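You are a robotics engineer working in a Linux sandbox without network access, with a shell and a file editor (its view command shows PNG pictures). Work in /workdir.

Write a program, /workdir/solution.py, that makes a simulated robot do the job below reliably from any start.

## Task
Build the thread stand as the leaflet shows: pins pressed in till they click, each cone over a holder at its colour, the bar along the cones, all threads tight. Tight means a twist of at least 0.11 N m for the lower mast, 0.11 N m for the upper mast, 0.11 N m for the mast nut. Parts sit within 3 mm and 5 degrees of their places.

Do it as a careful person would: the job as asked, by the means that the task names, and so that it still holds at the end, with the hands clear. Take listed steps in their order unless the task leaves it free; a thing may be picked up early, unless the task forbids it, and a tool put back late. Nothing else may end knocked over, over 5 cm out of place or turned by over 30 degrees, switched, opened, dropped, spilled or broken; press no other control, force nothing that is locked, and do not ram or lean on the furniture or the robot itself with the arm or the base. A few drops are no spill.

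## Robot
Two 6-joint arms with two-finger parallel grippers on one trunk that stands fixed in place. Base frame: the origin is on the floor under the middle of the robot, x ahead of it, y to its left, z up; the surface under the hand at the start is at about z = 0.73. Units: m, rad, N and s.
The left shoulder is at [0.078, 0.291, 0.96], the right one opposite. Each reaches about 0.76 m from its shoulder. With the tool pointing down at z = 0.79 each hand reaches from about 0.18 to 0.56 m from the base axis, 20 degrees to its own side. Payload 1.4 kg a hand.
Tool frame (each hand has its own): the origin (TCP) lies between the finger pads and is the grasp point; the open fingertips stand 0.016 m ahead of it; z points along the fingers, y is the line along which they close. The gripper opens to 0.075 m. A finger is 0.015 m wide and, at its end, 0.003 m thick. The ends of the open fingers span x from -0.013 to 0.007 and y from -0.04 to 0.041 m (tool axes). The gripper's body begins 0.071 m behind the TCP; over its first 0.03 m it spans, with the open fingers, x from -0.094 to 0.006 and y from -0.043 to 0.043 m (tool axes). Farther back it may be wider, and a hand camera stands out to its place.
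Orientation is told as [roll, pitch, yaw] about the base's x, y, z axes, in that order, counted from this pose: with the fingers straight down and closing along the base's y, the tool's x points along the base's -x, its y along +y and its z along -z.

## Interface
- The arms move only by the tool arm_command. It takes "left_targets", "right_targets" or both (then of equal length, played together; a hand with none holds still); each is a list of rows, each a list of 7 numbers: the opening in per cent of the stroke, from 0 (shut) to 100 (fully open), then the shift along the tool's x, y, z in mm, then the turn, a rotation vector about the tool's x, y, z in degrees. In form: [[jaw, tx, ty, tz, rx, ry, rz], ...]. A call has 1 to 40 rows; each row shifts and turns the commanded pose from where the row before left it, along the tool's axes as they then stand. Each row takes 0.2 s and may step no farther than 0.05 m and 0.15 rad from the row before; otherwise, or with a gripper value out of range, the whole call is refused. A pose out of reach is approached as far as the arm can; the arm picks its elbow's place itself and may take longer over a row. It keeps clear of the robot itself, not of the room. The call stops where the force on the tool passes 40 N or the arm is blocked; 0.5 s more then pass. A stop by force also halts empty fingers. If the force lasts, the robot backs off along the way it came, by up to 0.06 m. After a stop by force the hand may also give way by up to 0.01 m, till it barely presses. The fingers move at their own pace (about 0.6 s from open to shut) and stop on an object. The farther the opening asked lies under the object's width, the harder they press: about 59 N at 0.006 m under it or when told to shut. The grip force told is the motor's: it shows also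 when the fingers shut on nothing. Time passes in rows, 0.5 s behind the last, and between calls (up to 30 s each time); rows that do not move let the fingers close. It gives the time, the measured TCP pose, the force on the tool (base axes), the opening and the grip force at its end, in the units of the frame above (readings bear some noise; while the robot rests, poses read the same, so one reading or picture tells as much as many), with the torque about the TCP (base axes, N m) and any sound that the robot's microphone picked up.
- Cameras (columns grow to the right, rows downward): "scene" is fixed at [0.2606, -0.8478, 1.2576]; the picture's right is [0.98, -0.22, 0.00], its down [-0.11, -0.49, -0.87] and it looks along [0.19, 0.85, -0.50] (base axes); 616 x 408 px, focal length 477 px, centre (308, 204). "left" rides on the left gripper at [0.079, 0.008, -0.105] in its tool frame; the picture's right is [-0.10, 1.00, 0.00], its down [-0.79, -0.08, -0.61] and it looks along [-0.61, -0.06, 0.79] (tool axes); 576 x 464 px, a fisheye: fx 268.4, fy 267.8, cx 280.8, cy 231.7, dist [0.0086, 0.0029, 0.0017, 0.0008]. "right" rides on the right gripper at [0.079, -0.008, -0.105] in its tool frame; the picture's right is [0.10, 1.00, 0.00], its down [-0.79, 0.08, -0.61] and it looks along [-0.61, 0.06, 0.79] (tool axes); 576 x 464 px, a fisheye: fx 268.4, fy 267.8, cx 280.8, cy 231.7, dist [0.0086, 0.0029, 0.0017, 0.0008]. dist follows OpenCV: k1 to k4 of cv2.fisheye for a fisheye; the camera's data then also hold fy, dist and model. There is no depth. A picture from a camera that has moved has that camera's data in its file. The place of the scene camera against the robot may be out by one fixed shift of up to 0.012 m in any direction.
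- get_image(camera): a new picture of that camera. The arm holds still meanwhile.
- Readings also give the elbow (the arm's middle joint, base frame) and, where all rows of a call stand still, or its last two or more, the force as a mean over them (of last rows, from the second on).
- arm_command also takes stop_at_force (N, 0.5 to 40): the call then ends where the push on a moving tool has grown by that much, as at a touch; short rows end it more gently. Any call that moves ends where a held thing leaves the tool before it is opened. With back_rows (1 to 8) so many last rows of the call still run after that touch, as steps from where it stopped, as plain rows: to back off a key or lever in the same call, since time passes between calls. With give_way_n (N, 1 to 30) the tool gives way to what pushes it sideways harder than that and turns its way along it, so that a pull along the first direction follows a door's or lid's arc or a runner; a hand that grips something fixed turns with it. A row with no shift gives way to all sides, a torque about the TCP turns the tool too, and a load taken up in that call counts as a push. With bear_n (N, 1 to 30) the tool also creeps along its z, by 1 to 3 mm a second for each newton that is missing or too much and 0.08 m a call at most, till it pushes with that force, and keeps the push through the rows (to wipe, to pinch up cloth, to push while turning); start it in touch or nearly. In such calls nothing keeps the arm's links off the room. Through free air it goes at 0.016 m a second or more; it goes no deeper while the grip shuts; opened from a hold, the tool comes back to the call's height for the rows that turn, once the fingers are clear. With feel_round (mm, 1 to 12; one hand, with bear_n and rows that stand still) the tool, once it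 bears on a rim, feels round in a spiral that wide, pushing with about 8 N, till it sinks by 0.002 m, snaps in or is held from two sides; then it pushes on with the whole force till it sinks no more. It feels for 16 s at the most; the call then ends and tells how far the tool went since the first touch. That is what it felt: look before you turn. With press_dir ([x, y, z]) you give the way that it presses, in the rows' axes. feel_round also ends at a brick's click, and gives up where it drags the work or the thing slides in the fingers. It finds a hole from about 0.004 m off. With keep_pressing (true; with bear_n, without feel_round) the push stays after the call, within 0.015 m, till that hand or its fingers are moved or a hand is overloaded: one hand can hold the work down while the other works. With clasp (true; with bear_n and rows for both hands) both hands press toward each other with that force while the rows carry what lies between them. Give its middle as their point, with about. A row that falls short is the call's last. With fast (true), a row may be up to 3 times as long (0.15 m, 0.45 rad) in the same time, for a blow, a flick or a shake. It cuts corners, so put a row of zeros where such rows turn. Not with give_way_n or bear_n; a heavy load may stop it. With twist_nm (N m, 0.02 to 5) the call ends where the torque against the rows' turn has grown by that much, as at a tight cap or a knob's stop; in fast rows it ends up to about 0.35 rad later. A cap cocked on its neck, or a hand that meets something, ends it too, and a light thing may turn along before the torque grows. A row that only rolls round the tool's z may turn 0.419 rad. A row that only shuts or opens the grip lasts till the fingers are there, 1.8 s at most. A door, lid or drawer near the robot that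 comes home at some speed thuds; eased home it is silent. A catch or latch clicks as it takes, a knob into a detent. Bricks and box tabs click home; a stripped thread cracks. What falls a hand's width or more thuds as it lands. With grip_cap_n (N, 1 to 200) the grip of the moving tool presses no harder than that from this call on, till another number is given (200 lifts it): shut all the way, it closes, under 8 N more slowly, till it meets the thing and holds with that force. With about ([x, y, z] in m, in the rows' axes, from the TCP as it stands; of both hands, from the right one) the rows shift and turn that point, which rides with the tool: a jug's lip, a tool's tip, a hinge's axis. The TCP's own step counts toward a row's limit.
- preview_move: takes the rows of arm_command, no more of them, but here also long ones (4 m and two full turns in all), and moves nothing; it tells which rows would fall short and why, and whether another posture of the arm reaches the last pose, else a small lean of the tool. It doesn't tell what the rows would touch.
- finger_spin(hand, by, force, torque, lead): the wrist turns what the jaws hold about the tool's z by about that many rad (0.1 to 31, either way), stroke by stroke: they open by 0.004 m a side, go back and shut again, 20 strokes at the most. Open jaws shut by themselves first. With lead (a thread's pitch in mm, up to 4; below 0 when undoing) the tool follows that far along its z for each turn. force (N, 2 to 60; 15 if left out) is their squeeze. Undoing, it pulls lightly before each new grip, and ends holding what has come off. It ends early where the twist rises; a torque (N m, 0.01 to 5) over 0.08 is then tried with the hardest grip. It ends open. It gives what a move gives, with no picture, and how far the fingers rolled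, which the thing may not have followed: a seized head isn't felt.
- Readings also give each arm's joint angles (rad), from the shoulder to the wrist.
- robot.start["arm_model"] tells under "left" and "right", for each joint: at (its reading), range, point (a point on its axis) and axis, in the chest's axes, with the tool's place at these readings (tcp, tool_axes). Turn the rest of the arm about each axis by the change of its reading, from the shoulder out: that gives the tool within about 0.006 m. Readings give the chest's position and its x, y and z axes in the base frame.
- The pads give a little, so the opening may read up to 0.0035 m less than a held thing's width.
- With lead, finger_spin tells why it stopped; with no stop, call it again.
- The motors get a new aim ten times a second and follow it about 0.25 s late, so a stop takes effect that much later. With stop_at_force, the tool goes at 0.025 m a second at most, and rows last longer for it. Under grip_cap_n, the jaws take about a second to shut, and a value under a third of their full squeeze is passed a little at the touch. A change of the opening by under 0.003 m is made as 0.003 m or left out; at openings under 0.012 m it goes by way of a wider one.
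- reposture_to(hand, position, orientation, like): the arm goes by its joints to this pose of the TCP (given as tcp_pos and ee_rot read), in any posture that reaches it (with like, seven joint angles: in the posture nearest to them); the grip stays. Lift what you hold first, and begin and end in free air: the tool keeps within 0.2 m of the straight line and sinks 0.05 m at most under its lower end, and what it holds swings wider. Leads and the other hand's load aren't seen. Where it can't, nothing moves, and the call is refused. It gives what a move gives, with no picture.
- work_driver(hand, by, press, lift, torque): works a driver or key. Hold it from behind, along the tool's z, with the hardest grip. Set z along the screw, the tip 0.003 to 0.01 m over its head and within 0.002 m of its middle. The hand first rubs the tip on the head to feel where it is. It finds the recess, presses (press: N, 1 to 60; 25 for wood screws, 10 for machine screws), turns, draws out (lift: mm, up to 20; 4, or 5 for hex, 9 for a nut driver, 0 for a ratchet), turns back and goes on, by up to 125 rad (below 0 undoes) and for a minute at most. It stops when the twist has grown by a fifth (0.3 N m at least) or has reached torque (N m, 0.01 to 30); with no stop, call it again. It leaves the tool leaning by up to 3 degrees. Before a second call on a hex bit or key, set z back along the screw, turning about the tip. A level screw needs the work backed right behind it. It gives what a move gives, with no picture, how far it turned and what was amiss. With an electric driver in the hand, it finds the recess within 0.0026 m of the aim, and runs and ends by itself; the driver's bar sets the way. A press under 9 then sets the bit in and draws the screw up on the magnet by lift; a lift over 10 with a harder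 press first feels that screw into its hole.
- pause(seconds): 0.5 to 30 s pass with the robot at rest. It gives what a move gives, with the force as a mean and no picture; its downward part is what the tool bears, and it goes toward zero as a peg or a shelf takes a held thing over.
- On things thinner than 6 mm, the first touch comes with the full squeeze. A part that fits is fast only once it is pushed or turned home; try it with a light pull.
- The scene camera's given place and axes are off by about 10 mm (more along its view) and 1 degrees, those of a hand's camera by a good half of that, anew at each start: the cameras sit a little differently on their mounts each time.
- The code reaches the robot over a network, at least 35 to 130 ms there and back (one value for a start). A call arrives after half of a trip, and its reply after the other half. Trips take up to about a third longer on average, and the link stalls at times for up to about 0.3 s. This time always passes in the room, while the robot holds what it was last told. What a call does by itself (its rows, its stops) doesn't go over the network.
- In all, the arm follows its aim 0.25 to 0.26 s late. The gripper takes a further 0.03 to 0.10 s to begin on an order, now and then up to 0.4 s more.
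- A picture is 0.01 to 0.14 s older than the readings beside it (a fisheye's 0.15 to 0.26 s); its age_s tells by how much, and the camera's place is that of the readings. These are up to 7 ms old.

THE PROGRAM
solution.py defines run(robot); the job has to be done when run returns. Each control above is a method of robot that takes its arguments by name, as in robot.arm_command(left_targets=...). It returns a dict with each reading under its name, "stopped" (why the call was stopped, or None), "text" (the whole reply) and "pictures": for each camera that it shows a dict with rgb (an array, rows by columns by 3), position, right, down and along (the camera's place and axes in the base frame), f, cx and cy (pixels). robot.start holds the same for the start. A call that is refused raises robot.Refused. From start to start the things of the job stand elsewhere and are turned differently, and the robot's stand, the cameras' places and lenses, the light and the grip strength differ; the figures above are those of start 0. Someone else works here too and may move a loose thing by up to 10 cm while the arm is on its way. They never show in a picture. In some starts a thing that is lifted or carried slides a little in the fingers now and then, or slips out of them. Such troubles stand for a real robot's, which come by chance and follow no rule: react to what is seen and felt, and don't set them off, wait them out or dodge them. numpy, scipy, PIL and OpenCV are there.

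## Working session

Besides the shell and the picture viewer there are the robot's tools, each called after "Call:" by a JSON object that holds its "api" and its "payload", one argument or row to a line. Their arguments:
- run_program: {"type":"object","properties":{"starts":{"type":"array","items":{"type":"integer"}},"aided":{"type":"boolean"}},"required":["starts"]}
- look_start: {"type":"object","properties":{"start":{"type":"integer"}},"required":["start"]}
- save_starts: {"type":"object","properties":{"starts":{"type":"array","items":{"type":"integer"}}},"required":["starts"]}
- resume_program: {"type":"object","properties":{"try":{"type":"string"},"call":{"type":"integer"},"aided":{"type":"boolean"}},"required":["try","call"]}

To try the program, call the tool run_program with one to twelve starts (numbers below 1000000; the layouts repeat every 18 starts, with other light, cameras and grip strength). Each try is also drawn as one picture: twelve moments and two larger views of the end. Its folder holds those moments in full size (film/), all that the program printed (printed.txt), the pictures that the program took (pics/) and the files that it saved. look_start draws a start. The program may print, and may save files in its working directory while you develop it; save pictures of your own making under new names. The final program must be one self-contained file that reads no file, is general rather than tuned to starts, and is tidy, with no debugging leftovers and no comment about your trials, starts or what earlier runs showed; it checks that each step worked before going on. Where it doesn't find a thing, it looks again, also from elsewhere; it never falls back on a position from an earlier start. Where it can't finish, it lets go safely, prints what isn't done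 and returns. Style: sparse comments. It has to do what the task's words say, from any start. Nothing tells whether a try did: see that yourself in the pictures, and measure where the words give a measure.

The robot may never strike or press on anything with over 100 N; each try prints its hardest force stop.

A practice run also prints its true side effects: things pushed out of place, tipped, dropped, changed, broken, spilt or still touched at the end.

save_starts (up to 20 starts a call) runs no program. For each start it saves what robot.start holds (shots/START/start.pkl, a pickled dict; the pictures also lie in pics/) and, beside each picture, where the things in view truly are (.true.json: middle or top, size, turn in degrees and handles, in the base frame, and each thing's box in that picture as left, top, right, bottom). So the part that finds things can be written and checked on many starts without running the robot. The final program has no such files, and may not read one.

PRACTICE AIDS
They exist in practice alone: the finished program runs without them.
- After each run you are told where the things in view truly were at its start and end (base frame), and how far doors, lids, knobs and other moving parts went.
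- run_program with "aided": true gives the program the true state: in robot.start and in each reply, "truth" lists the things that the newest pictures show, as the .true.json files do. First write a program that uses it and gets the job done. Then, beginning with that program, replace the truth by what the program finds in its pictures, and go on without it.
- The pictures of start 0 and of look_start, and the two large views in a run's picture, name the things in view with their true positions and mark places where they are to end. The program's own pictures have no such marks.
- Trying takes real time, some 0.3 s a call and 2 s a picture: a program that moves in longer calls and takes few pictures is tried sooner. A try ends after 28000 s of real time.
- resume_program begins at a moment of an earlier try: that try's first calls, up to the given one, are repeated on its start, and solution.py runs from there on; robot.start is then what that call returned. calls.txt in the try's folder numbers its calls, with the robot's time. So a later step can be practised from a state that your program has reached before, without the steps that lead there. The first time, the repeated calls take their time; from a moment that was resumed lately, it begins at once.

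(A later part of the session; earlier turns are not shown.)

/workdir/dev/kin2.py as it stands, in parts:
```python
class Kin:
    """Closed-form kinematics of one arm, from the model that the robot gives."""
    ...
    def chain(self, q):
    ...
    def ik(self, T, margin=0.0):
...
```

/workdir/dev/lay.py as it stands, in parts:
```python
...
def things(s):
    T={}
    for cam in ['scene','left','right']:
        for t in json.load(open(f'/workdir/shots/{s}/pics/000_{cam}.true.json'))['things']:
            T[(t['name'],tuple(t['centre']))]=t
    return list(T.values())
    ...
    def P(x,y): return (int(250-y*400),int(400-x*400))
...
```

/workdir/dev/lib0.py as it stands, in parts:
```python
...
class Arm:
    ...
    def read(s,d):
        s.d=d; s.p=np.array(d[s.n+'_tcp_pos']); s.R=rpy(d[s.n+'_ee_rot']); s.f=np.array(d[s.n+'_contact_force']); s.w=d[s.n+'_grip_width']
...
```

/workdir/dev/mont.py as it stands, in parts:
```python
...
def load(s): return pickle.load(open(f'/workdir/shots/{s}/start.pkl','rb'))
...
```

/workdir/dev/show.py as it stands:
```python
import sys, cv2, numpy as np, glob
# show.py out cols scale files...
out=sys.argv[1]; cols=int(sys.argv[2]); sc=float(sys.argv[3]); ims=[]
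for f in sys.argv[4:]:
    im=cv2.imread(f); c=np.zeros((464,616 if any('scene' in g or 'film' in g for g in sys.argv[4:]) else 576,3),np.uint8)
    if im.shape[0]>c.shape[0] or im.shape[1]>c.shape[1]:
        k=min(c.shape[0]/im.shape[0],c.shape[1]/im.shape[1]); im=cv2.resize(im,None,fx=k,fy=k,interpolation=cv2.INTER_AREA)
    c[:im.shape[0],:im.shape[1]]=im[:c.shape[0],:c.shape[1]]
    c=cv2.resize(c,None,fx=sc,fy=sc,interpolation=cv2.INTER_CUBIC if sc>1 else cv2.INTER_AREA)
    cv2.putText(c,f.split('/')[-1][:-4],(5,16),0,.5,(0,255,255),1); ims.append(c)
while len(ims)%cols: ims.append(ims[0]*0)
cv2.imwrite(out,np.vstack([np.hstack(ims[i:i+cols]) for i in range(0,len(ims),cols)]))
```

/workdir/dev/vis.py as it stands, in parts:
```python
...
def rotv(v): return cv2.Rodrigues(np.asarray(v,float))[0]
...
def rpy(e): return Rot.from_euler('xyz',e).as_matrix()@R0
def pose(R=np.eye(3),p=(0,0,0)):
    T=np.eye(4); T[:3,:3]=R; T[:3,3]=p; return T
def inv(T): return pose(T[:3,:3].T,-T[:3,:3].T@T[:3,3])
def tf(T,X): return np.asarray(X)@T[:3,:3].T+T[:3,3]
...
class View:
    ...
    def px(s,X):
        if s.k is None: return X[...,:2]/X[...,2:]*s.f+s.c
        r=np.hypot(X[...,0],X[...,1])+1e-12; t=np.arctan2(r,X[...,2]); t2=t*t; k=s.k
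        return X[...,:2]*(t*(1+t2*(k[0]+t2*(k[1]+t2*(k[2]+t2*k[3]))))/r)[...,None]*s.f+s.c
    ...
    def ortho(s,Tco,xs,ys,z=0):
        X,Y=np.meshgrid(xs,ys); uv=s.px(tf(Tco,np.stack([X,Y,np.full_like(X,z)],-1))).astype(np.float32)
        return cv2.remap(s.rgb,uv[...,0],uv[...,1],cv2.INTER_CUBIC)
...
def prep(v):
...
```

Call:
{"api": "run_program", "payload": {
  "starts": [12,3]
}}

```text
start 12: the program ran to its end; ended at 257 s after 213 calls; force stops 0; side effects: none; picture: runs/005_start12/film.png
truly, at the start (base frame, m): cone stand base middle [0.455, 0.005, 0.749], turned 95.0 degrees; cone holder middle [0.261, 0.479, 0.748], turned 17.0 degrees; brown thread cone middle [0.378, -0.368, 0.785], turned 78.0 degrees; cone holder middle [0.262, 0.305, 0.748], turned 122.0 degrees; blue thread cone middle [0.248, -0.215, 0.785], turned 0.0 degrees; cone holder middle [0.258, 0.226, 0.748], turned 122.0 degrees; black thread cone middle [0.5, -0.25, 0.785], turned 138.0 degrees; cone holder middle [0.302, 0.135, 0.748], turned -122.0 degrees; red thread cone middle [0.338, -0.467, 0.785], turned 128.0 degrees; thread guide bar middle [0.321, -0.101, 0.736], turned -91.0 degrees; spool pin middle [0.337, 0.437, 0.776], turned 9.0 degrees; spool pin middle [0.344, 0.394, 0.776], turned 9.0 degrees; spool pin middle [0.351, 0.35, 0.776], turned 9.0 degrees; spool pin middle [0.358, 0.307, 0.776], turned 9.0 degrees; lower mast middle [0.489, 0.345, 0.807], turned 20.0 degrees; upper mast middle [0.51, 0.289, 0.804], turned 20.0 degrees
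truly, at the end (base frame, m): cone stand base middle [0.455, 0.005, 0.749], turned 95.0 degrees; cone holder middle [0.261, 0.479, 0.748], turned 17.0 degrees; brown thread cone middle [0.378, -0.368, 0.785], turned 78.0 degrees; cone holder middle [0.262, 0.305, 0.748], turned 122.0 degrees; blue thread cone middle [0.248, -0.215, 0.785], turned 0.0 degrees; cone holder middle [0.258, 0.226, 0.748], turned 122.0 degrees; black thread cone middle [0.5, -0.25, 0.785], turned 138.0 degrees; cone holder middle [0.302, 0.135, 0.748], turned -122.0 degrees; red thread cone middle [0.338, -0.467, 0.785], turned 128.0 degrees; thread guide bar middle [0.321, -0.101, 0.736], turned -91.0 degrees; spool pin middle [0.337, 0.437, 0.776], turned 9.0 degrees; spool pin middle [0.344, 0.394, 0.776], turned 9.0 degrees; spool pin middle [0.351, 0.35, 0.776], turned 9.0 degrees; spool pin middle [0.358, 0.307, 0.776], turned 9.0 degrees; lower mast middle [0.489, 0.345, 0.807], turned 20.0 degrees; upper mast middle [0.51, 0.289, 0.804], turned 20.0 degrees

start 3: the program ran to its end; ended at 258 s after 213 calls; force stops 0; side effects: none; picture: runs/005_start3/film.png
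truly, at the start (base frame, m): cone stand base middle [0.567, -0.02, 0.749], turned -85.0 degrees; cone holder middle [0.399, 0.48, 0.748], turned -141.0 degrees; brown thread cone middle [0.56, -0.33, 0.785], turned 0.0 degrees; cone holder middle [0.334, 0.381, 0.748], turned 118.0 degrees; blue thread cone middle [0.337, -0.26, 0.785], turned 119.0 degrees; cone holder middle [0.325, 0.203, 0.748], turned -94.0 degrees; black thread cone middle [0.482, -0.276, 0.785], turned -84.0 degrees; cone holder middle [0.343, 0.081, 0.748], turned 145.0 degrees; red thread cone middle [0.376, -0.365, 0.785], turned -7.0 degrees; thread guide bar middle [0.432, 0.005, 0.736], turned -81.0 degrees; spool pin middle [0.425, 0.353, 0.776], turned -1.0 degrees; spool pin middle [0.424, 0.309, 0.776], turned -1.0 degrees; spool pin middle [0.423, 0.265, 0.776], turned -1.0 degrees; spool pin middle [0.422, 0.221, 0.776], turned -1.0 degrees; lower mast middle [0.565, 0.296, 0.807], turned 5.0 degrees; upper mast middle [0.57, 0.237, 0.804], turned 5.0 degrees
truly, at the end (base frame, m): cone stand base middle [0.567, -0.02, 0.749], turned -85.0 degrees; cone holder middle [0.399, 0.48, 0.748], turned -141.0 degrees; brown thread cone middle [0.56, -0.33, 0.785], turned 0.0 degrees; cone holder middle [0.334, 0.381, 0.748], turned 118.0 degrees; blue thread cone middle [0.337, -0.26, 0.785], turned 119.0 degrees; cone holder middle [0.325, 0.203, 0.748], turned -94.0 degrees; black thread cone middle [0.482, -0.276, 0.785], turned -84.0 degrees; cone holder middle [0.343, 0.081, 0.748], turned 145.0 degrees; red thread cone middle [0.376, -0.365, 0.785], turned -7.0 degrees; thread guide bar middle [0.432, 0.005, 0.736], turned -81.0 degrees; spool pin middle [0.425, 0.353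, 0.776], turned -1.0 degrees; spool pin middle [0.424, 0.309, 0.776], turned -1.0 degrees; spool pin middle [0.423, 0.265, 0.776], turned -1.0 degrees; spool pin middle [0.422, 0.221, 0.776], turned -1.0 degrees; lower mast middle [0.565, 0.296, 0.807], turned 5.0 degrees; upper mast middle [0.57, 0.237, 0.804], turned 5.0 degrees
```

```bash
cd /workdir; cat > dev/t7.py <<'E'
import sys,math,time,glob; sys.path.insert(0,'/workdir/dev')
from vis import *
from numpy.linalg import norm
def unit(v): return np.asarray(v,float)/norm(v)
exec(open('/workdir/dev/kin2.py').read())
np.set_printoptions(precision=1)
for f in sorted(glob.glob('/workdir/runs/005_*')):
    s,out,LOG=pickle.load(open(f+'/log.pkl','rb')); K=Kin(s['arm_model']['left'],np.array(s['chest position']))
    D={};X=[];Y=[]
    for o in out:
        if o['tag'] is None: continue
        r=o['r']; q=K.ik(pose(rpy(r['left_ee_rot']),r['left_tcp_pos'])); qc=K.ik(o['cmd']); T,P,A=K.chain(q)
        D.setdefault(o['tag'][:2],[]).append((q-qc)*1000); X.append(q-qc)
        Y.append([A[j]@(np.cross(T[:3,3]-P[j],r['left_contact_force'])+r['left_moment']) for j in range(6)])
    X=np.array(X);Y=np.array(Y)
    for j in range(6):
        c=np.polyfit(X[:,j],Y[:,j],1); print('J',j+1,'kp %.1f off %.2f res %.2f'%(c[0],c[1],(Y[:,j]-np.polyval(c,X[:,j])).std()))
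        for p in(0,1): print('    ',np.array(D[p,j])[:,j].round().astype(int))
E
python3 dev/t7.py; P=runs/005_start12/pics; python3 dev/show.py v/a.png 3 1 $(ls $P/2*.png)
```

```text
J 1 kp 38.2 off -0.05 res 0.19
     [-4  1  5  5  5  6  5  6  7  8  7  8  7  6 -5 -3  8]
     [-1  4  7  6  6  9  8  6  7  6  6  9  6  7 -4 -4  6]
J 2 kp 3.3 off 0.09 res 0.41
     [-14  -5   5  16  21  21  26  23  26  22  21  23  19  22 -17  -8  11]
     [-11  -3   7  12  12  14  15  14  14  12  15  10  13  10  -7  -5  10]
J 3 kp 88.9 off 0.13 res 0.69
     [-17  -7   1   6   6   4   4   7  -2   6 -10  -7  -7  -3 -10 -11  -5]
     [ -9   1  10   8   3   8   4   0   6   7   2   0   0   0 -18 -13   7]
J 4 kp 13.5 off -0.19 res 0.59
     [-4  7  9 20 13  9 16 17 14  9  9 12 10 14 -1 -8  9]
     [ 0  9 10 10 10  7 17 11  8 14 16 12  9 13  2  7 18]
J 5 kp 5.6 off -0.03 res 0.10
     [-6  3  9  7  4  7  3  8  8  9 11 14  5  9 -5 -8  5]
     [-4  4  5  5  6  7  9 10 11  8 13  7 10  5 -6 -7  5]
J 6 kp 4.2 off 0.02 res 0.04
     [-8  2  8  6  7  7  7  8  8 13  9 10  4  7 -8 -4  7]
     [-7  3  8  8  8  6  4  9  9 14 11 14 17 11 -7 -2 12]
J 1 kp 21.8 off 0.02 res 0.20
     [-4  2  3  4  3  1  2  3  2  3  4  3  3  3 -8 -6  2]
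     [-4  3  6  7  7  7  7  9  7  6  6  9  8  8 -2 -2 10]
J 2 kp 2.6 off 0.08 res 0.40
     [-11  -2   8  18  22  22  21  23  24  27  24  18  21  21 -19  -9  11]
     [-11  -1   8  17  16  13  14  10  11  16   9  13  16  13 -10  -5  15]
J 3 kp 98.7 off 0.22 res 0.69
     [ -9  -4   0  -2  -7   1   4   2   6  -1   2   0  -2   0 -11 -12   3]
     [ -8   2   0   5   7   4   7   7   9   3   3   6   6   3 -14 -11   5]
J 4 kp 25.3 off -0.26 res 0.56
     [-4  4 10  6 14 10  9  8 19  9 11 14 10 10 -5 -5  8]
     [-3  6 13 13 14 14 15 15 14 12 17 20 10 14 -3 -1 12]
J 5 kp 4.6 off -0.04 res 0.10
     [ -9   1   7  10  10  12   7   7   8  13   9  12   4   8  -7 -10   7]
     [-7  3  5 13 12  7  7 12 10 13  8 11 10 14 -5 -8  7]
J 6 kp 3.3 off 0.02 res 0.04
     [-6  4  5  5 13 10  9  8  6 11  5  8 11 15 -1 -3  7]
     [-4  6  9  9  7 11 10  9  9 10  8 10 10 10 -2 -2  7]
```

View /workdir/v/a.png

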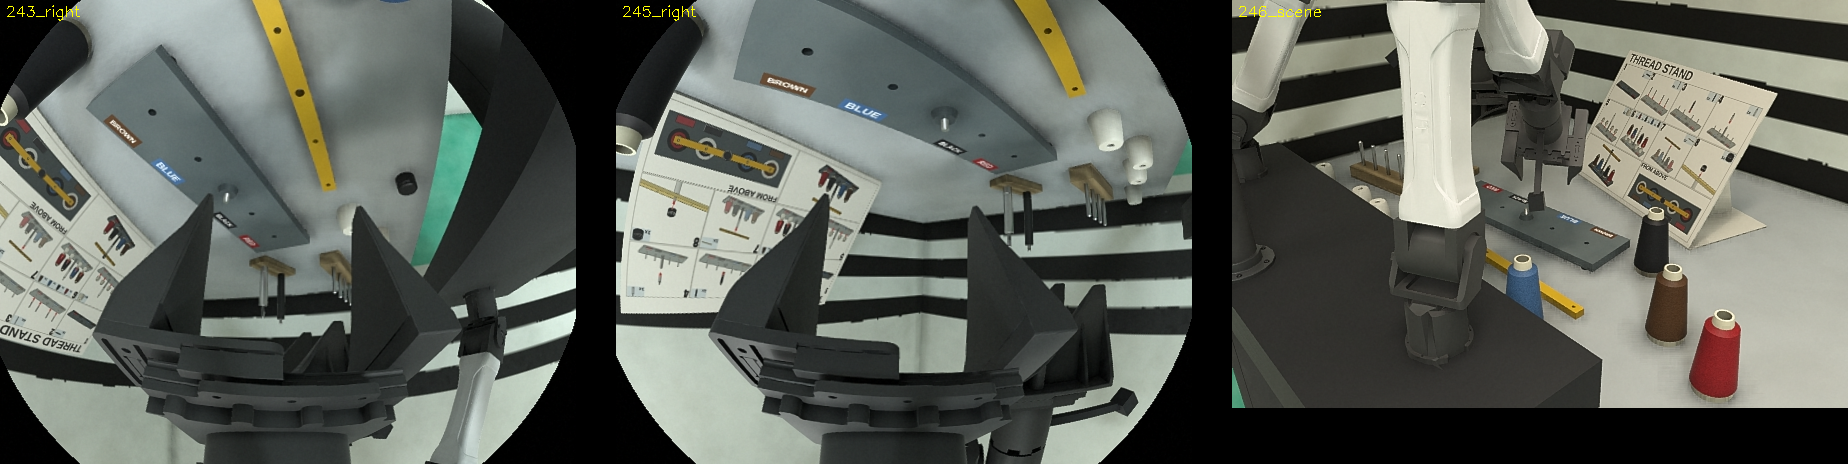

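```bash
cd /workdir
cat > dev/t8.py <<'E'
import sys; sys.path.insert(0,'/workdir/dev')
from vis import *
out=pickle.load(open('/workdir/dev/fits2.pkl','rb'))
from lay import things
def side(v,Tc,p,w,h0,h1,res=.00025):
    # plane through the axis, facing the camera
    d=p[:2]-Tc[:2,3]; d=np.r_[d/np.linalg.norm(d),0]; r=np.array([d[1],-d[0],0])
    T=pose(np.array([r,[0,0,1],-d]).T,p)
    return v.ortho(inv(Tc)@T,np.arange(-w,w,res),np.arange(h1,h0,-res))
ims=[]
for st,(x,y,yaw) in {12:(.455,.005,95),9:(.515,.008,-95)}.items():
    B=pose(rotv([0,0,np.radians(yaw)]),[x,y,.749]); row=[]
    V=[v for v in out[st][1] if v.res['score']>.7]
    T=things(st)+[dict(name='stud',centre=tf(B,[0,.007,0]))]
    for name,w in (('stud',.025),('holder',.035),('black',.04),('blue',.04),('lower',.02),('upper',.02),('pin',.015)):
        best=None
        for t in T:
            if name not in t['name']: continue
            p=np.r_[t['centre'][:2],.73]
            for v in V:
                Tc=B@inv(v.Tb); prep(v); P=np.array([p+[0,0,z] for z in np.linspace(0,.04 if name in('stud','holder') else .135,8)]); uv=v.px(tf(inv(Tc),P)).round().astype(int)
                if (uv<15).any() or (uv>[560,450]).any() or not v.ok[uv[:,1],uv[:,0]].all(): continue
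                d=P[4]-Tc[:3,3]; c=np.linalg.norm(d)*(1+3*(d[2]/np.linalg.norm(d))**2)
                if best is None or c<best[0]: best=(c,v,Tc,p)
        im=side(*best[1:],w,-.015,.155)[:,:,::-1].copy(); d=best[3]+[0,0,.03]-best[2][:3,3]; print(name,np.linalg.norm(d).round(2),np.degrees(np.arcsin(d[2]/np.linalg.norm(d))).round())
        im=(255*(im/255)**.75).astype(np.uint8)
        for z in range(0,150,10): cv2.line(im,(0,int((155-z)*4)),(8 if z%50 else 20,int((155-z)*4)),(0,0,255),1)
        row.append(im)
    ims.append(np.hstack(row))
cv2.imwrite('/workdir/v/a.png',np.vstack(ims))
E
python3 dev/t8.py | tr '\n' ';'
```

```text
stud 0.26 -26.0;holder 0.2 -34.0;black 0.36 -23.0;blue 0.32 -22.0;lower 0.41 -21.0;upper 0.39 -22.0;pin 0.32 -36.0;stud 0.26 -28.0;holder 0.16 -62.0;black 0.34 -21.0;blue 0.26 -46.0;lower 0.44 -26.0;upper 0.46 -25.0;pin 0.28 -30.0;
```

View /workdir/v/a.png

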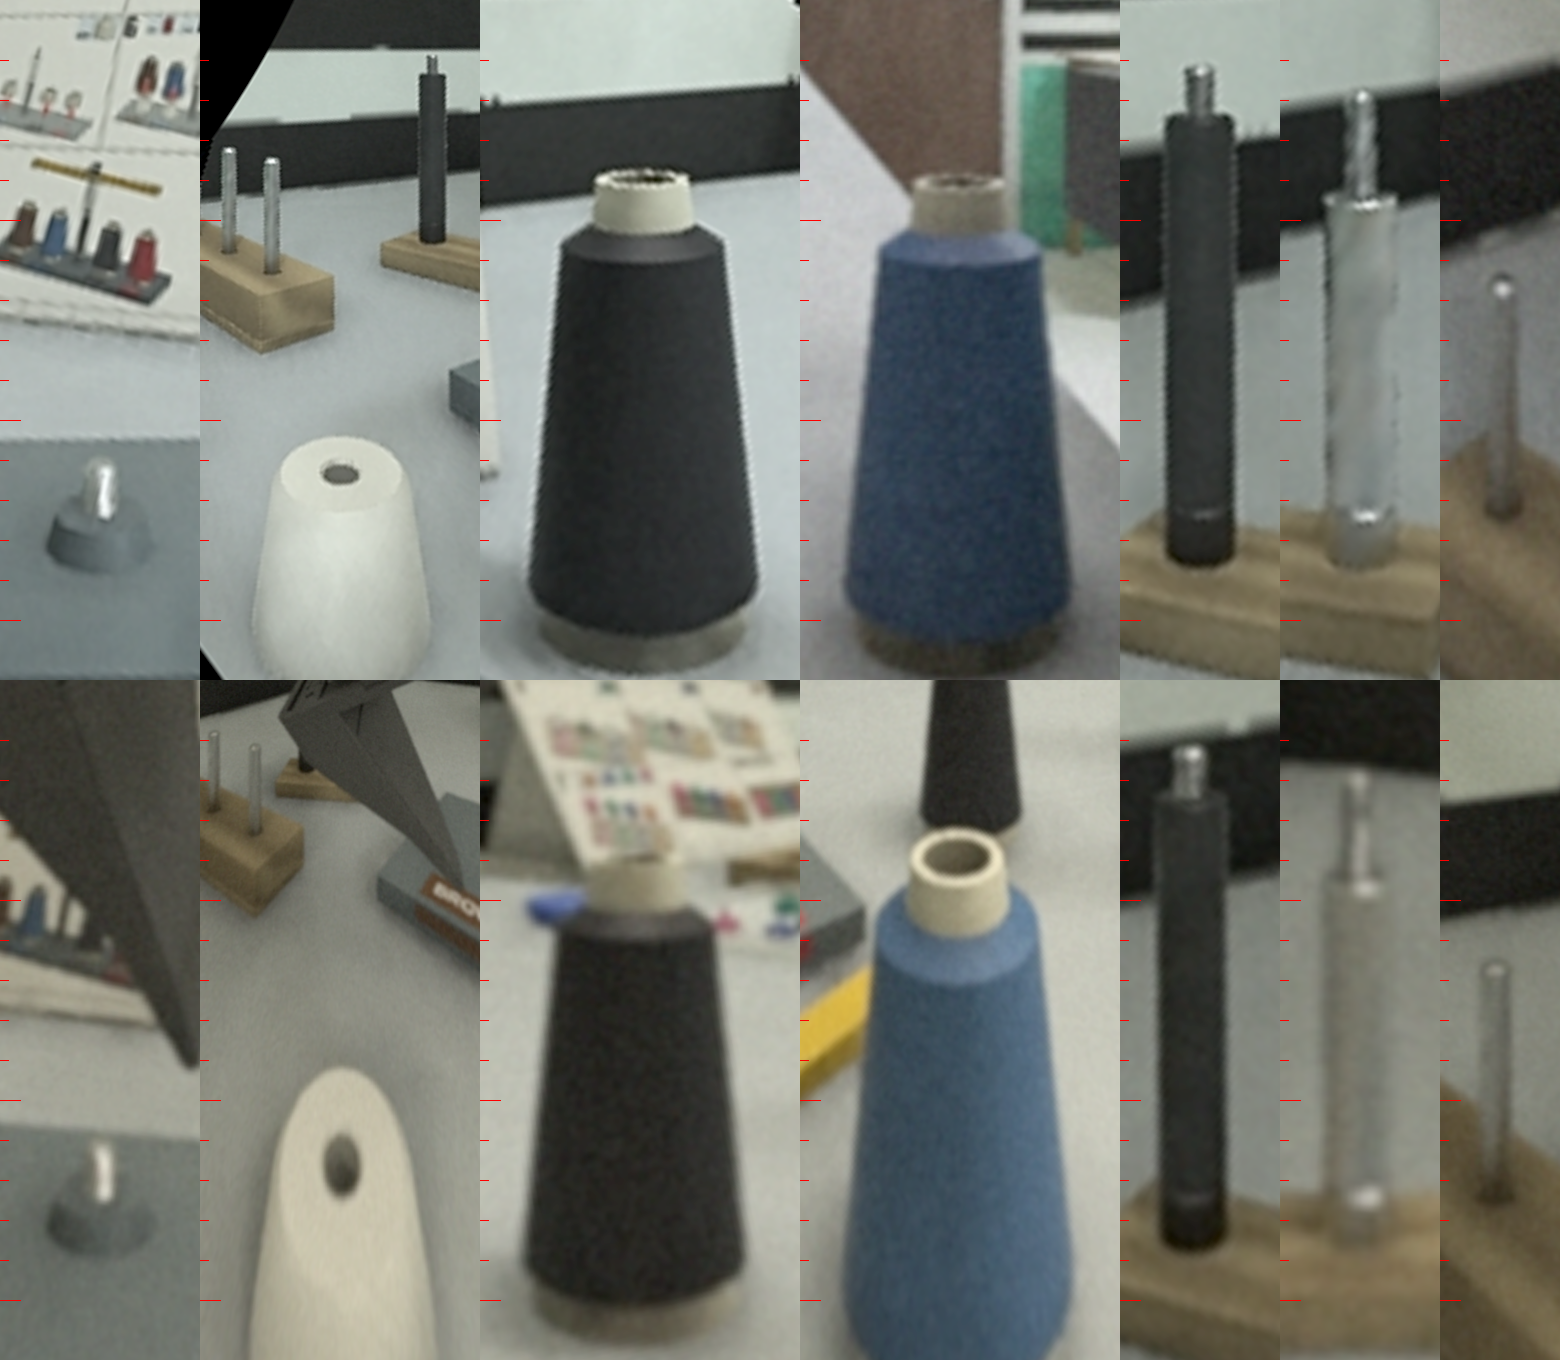

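```bash
cd /workdir
cat > dev/t9.py <<'E'
import sys; sys.path.insert(0,'/workdir/dev')
from vis import *
A={'left':[], 'right':[]}; O={'left':[], 'right':[]}
for s in range(18):
    d=pickle.load(open(f'/workdir/shots/{s}/start.pkl','rb'))
    for n in A:
        v=View(d['pictures'][n]); M=inv(pose(rpy(d[n+'_ee_rot']),d[n+'_tcp_pos']))@v.T
        T=inv(M)@pose(np.array([[0,1,0],[0,0,1],[1,0,0]]).T,[0.004,0,0])
        im=v.ortho(T,np.arange(-.09,.09,.0002),np.arange(.03,-.09,-.0002)); O[n].append(im)
        g=im.max(-1).astype(float); tips=[]
        for x0 in (255,645):
            w=g[10:140,x0-50:x0+50]; thr=(np.percentile(w,70)+np.percentile(w,3))/2
            m=cv2.morphologyEx((w<thr).astype(np.uint8),cv2.MORPH_OPEN,np.ones((5,5))); k,lab=cv2.connectedComponents(m); l=np.bincount(lab[-1][lab[-1]>0]).argmax()
            ys,xs=np.nonzero(lab==l); y=ys.min(); tips+=[(xs[ys<y+8].mean()+x0-50)*.2-90,30-(y+10)*.2]
        A[n].append(tips)
for n in A:
    a=np.array(A[n]); print(n,np.median(a,0),'sep',np.median(a[:,2]-a[:,0]),'sd',(a[:,2]-a[:,0]).std(),a.std(0))
ims=[]
for n in A:
    a=np.array(A[n]); med=np.median(a,0); L=[]
    for im,t in zip(O[n],a):
        P=lambda t:np.c_[(t[::2]+90)*5,(30-t[1::2])*5]
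        s,e=P(t)@[1,1j],P(med)@[1,1j]; k=(e[1]-e[0])/(s[1]-s[0]); b=e[0]-k*s[0]
        L.append(cv2.warpAffine(im,np.array([[k.real,-k.imag,b.real],[k.imag,k.real,b.imag]]),(900,600)))
    im=(255*(np.median(L,0)/255)**.6).astype(np.uint8)[:,:,::-1].copy()
    for y in range(-80,90,10):
        for z in range(-80,30,10): cv2.circle(im,((y+90)*5,(30-z)*5),1 if y and z else 2,(0,0,255),-1)
    ims.append(im)
cv2.imwrite('/workdir/v/a.png',np.hstack(ims))
E
python3 dev/t9.py
```

```text
Traceback (most recent call last):
  File "/workdir/dev/t9.py", line 13, in <module>
    m=cv2.morphologyEx((w<thr).astype(np.uint8),cv2.MORPH_OPEN,np.ones((5,5))); k,lab=cv2.connectedComponents(m); l=np.bincount(lab[-1][lab[-1]>0]).argmax()
                                                                                                                    ~~~~~~~~~~~~~~~~~~~~~~~~~~~~~~~~~~~~~~^^
ValueError: attempt to get argmax of an empty sequence
```

View /workdir/v/a.png

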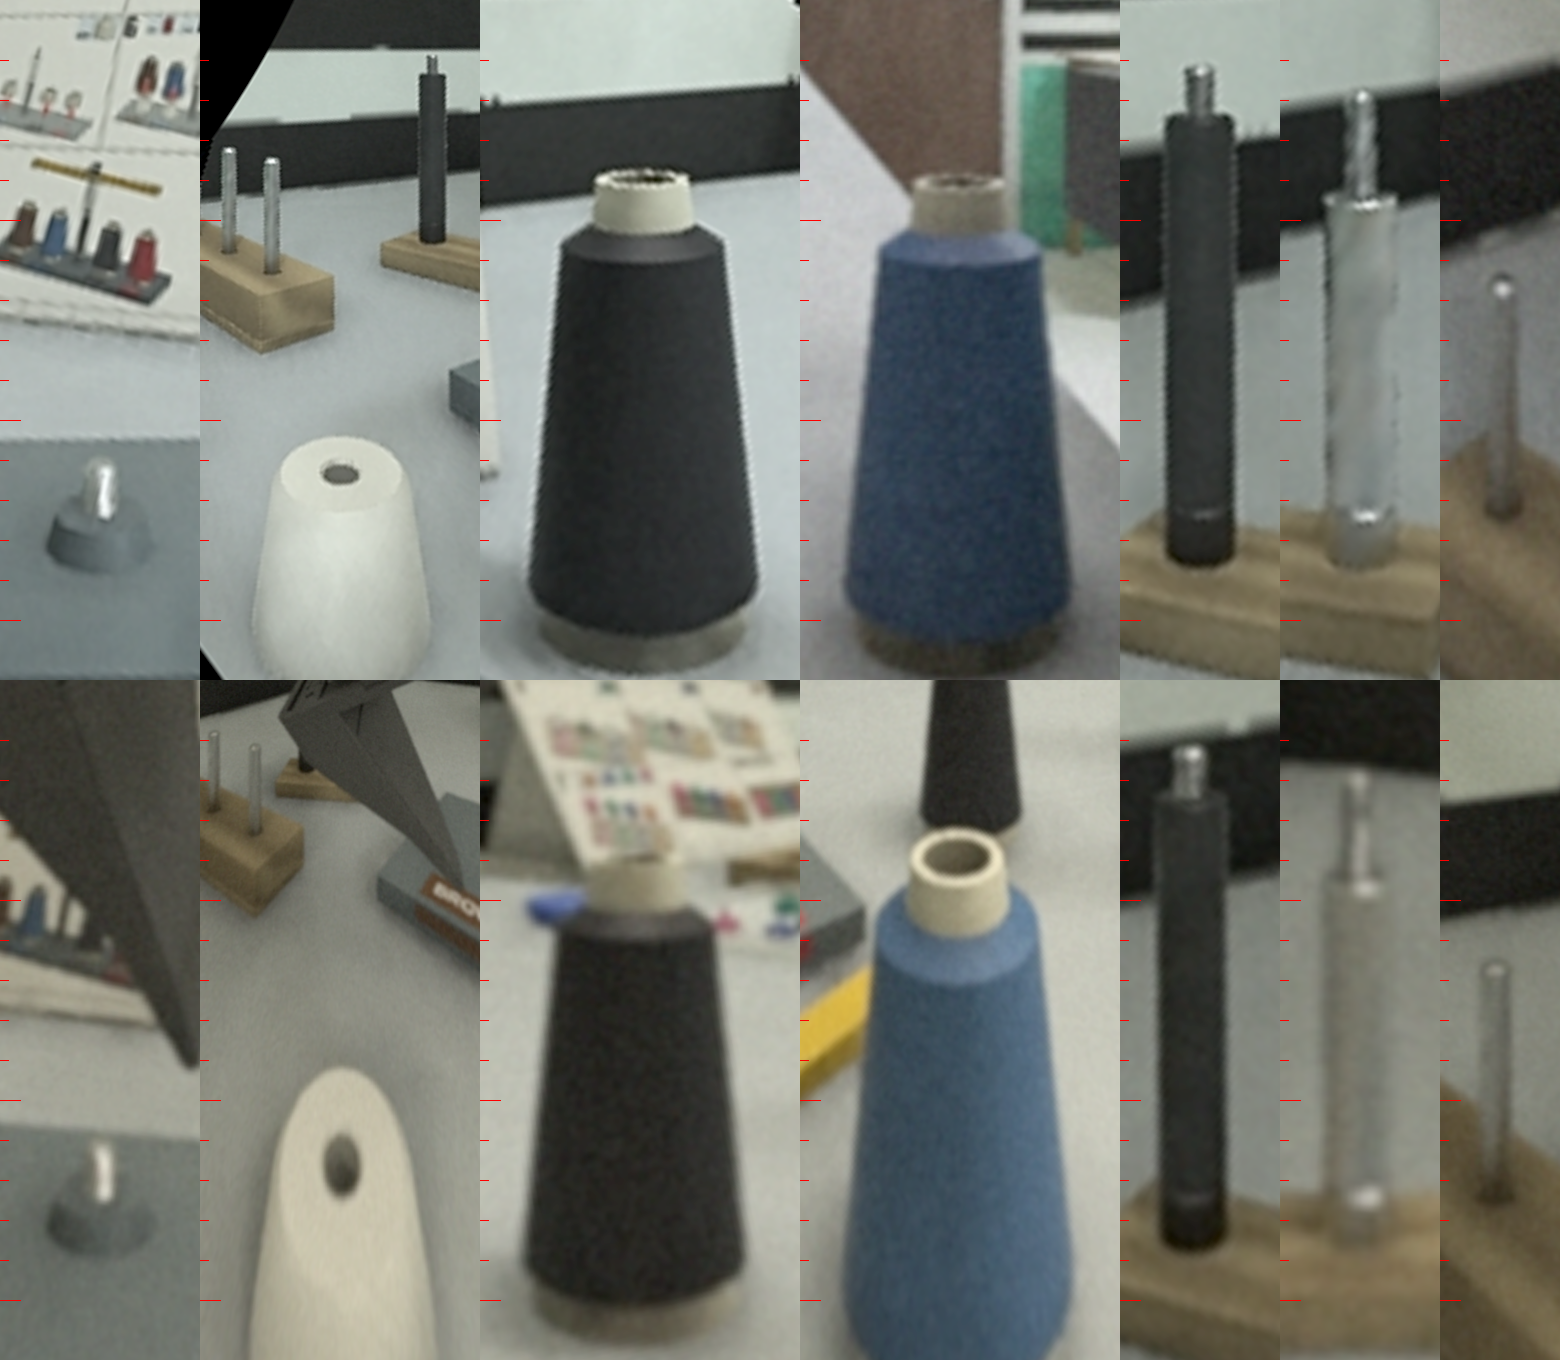

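```bash
cd /workdir; sed -i 's/w=g\[10:140,x0-50:x0+50\]/w=g[10:220,x0-70:x0+70]/; s/xs\[ys<y+8\].mean()+x0-50/xs[ys<y+8].mean()+x0-70/' dev/t9.py; python3 dev/t9.py
```

```text
Traceback (most recent call last):
  File "/workdir/dev/t9.py", line 13, in <module>
    m=cv2.morphologyEx((w<thr).astype(np.uint8),cv2.MORPH_OPEN,np.ones((5,5))); k,lab=cv2.connectedComponents(m); l=np.bincount(lab[-1][lab[-1]>0]).argmax()
                                                                                                                    ~~~~~~~~~~~~~~~~~~~~~~~~~~~~~~~~~~~~~~^^
ValueError: attempt to get argmax of an empty sequence
```

```bash
cd /workdir; python3 - <<'E'
import pickle
for s in range(18):
    d=pickle.load(open(f'/workdir/shots/{s}/start.pkl','rb')); print(s,*[(d[n+'_grip_width'],d[n+'_tcp_pos'],[round(x,2) for x in d[n+'_ee_rot']]) for n in('left','right')])
E
sed -i "s/    for n in A:\n        v=/XX/; s/        v=View(d\['pictures'\]\[n\]);/        if d[n+'_grip_width']<.074: continue\n        v=View(d['pictures'][n]);/" dev/t9.py; python3 dev/t9.py
```

```text
0 (0.0749, [0.2923, 0.1607, 1.0162], [-0.01, 0.0, -0.0]) (0.0749, [0.3088, -0.1183, 0.9952], [-0.0, 0.01, 0.0])
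1 (0.075, [0.3056, 0.1317, 0.9847], [-0.01, 0.0, -0.01]) (0.075, [0.3057, -0.1332, 0.9569], [0.01, -0.0, 0.0])
2 (0.0751, [0.2622, 0.0815, 0.9995], [0.0, -0.01, -0.0]) (0.0751, [0.347, -0.1872, 0.9564], [0.01, -0.0, 0.0])
3 (0.0751, [0.3227, 0.2266, 0.9556], [0.0, 0.0, -0.0]) (0.0751, [0.2702, -0.0427, 0.9859], [-0.0, -0.01, 0.01])
4 (0.0751, [0.3103, 0.1194, 0.9564], [-0.01, 0.0, -0.0]) (0.0751, [0.2997, -0.1455, 1.023], [0.01, 0.0, 0.0])
5 (0.0749, [0.2379, 0.4903, 0.9554], [0.01, 0.01, 0.0]) (0.0749, [0.2846, -0.4348, 0.9551], [-0.01, 0.01, -0.0])
6 (0.075, [0.3292, 0.2164, 0.9563], [-0.01, -0.0, -0.0]) (0.075, [0.342, -0.4993, 0.955], [-0.02, -0.01, -0.0])
7 (0.0751, [0.3468, 0.2938, 0.9561], [-0.0, -0.01, -0.0]) (0.0751, [0.2727, -0.0272, 0.9932], [0.0, -0.01, 0.01])
8 (0.075, [0.3108, 0.125, 0.9738], [0.0, -0.01, -0.01]) (0.075, [0.2614, -0.0765, 1.0019], [0.01, -0.0, 0.0])
9 (0.0749, [0.2293, 0.496, 0.9894], [0.01, 0.0, 0.0]) (0.0749, [0.2901, -0.4226, 1.0036], [-0.01, 0.0, -0.01])
10 (0.075, [0.2621, 0.4603, 0.9549], [0.0, 0.01, 0.0]) (0.075, [0.3549, -0.171, 0.957], [0.01, -0.0, 0.0])
11 (0.075, [0.3203, 0.0904, 0.957], [-0.01, 0.0, -0.01]) (0.075, [0.3144, -0.1098, 0.9572], [0.01, -0.0, 0.0])
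12 (0.0751, [0.3136, 0.2412, 1.007], [0.01, -0.01, 0.0]) (0.0751, [0.27, -0.0446, 0.957], [0.0, -0.01, 0.01])
13 (0.0751, [0.3005, 0.1486, 1.02], [0.0, -0.01, -0.0]) (0.0751, [0.2947, -0.1568, 0.9905], [0.01, -0.01, 0.0])
14 (0.075, [0.2511, 0.1048, 1.0135], [-0.01, 0.0, -0.01]) (0.075, [0.316, -0.1053, 0.952], [0.01, 0.0, 0.0])
15 (0.0751, [0.2303, 0.5019, 0.9818], [0.01, 0.0, 0.0]) (0.0751, [0.2886, -0.4202, 0.9543], [-0.01, 0.01, -0.0])
16 (0.075, [0.2714, 0.2878, 1.0158], [0.01, -0.0, -0.0]) (0.075, [0.2699, -0.0342, 0.9573], [0.01, 0.0, 0.0])
17 (0.0751, [0.3498, 0.1785, 0.9513], [0.01, 0.01, -0.0]) (0.0751, [0.3082, -0.1298, 1.0091], [-0.0, -0.01, 0.0])Traceback (most recent call last):
  File "/workdir/dev/t9.py", line 14, in <module>
    m=cv2.morphologyEx((w<thr).astype(np.uint8),cv2.MORPH_OPEN,np.ones((5,5))); k,lab=cv2.connectedComponents(m); l=np.bincount(lab[-1][lab[-1]>0]).argmax()
                                                                                                                    ~~~~~~~~~~~~~~~~~~~~~~~~~~~~~~~~~~~~~~^^
ValueError: attempt to get argmax of an empty sequence
```

```bash
cd /workdir; python3 - <<'E'
s=open('dev/t9.py').read()
s=s.replace("; l=np.bincount(lab[-1][lab[-1]>0]).argmax()","; l=np.bincount(np.r_[0,lab[-1][lab[-1]>0]]).argmax()")
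s=s.replace("a=np.array(A[n]); print(","a=np.array(A[n]); print(a.round(0).astype(int).T); print(")
open('dev/t9.py','w').write(s)
E
python3 dev/t9.py
```

```text
[[-36 -31 -41 -36 -39 -42 -33 -44 -40 -36 -43 -40 -36 -40 -46 -37 -52 -41]
 [ 14   1  28  28  18  19  11  28  28  11  25  22   8  19  18  17  24  23]
 [ 26  40  38  44  47  51  39  40  44  43  44  39  42  51  41  40  39  45]
 [ 28   3  26  28  18  28  13  26  25  28  28  23  24  28  19  28  28  28]]
left [-39.9929  19.      41.7836  26.7   ] sep 82.00992988387702 sd 7.620270179835824 [4.7664 7.4404 5.4032 6.5869]
[[-35 -45 -42 -33 -48 -40 -36 -34 -34 -43 -43 -39 -41 -36 -28 -37 -36 -45]
 [ 18  28  24  15  28  21  11  20  17  28  25  21  23  25  26  16  12  17]
 [ 44  33  48  50  44  41  52  50  45  36  44  40  51  48  35  42  41  40]
 [ 18  28  24  21  28  20  16  20  28  28  24  28  26  27  19  17  12  18]]
right [-38.1286  21.2     43.7778  22.5   ] sep 82.19040741016485 sd 6.649011920954322 [4.9779 5.2578 5.4151 4.9447]
```

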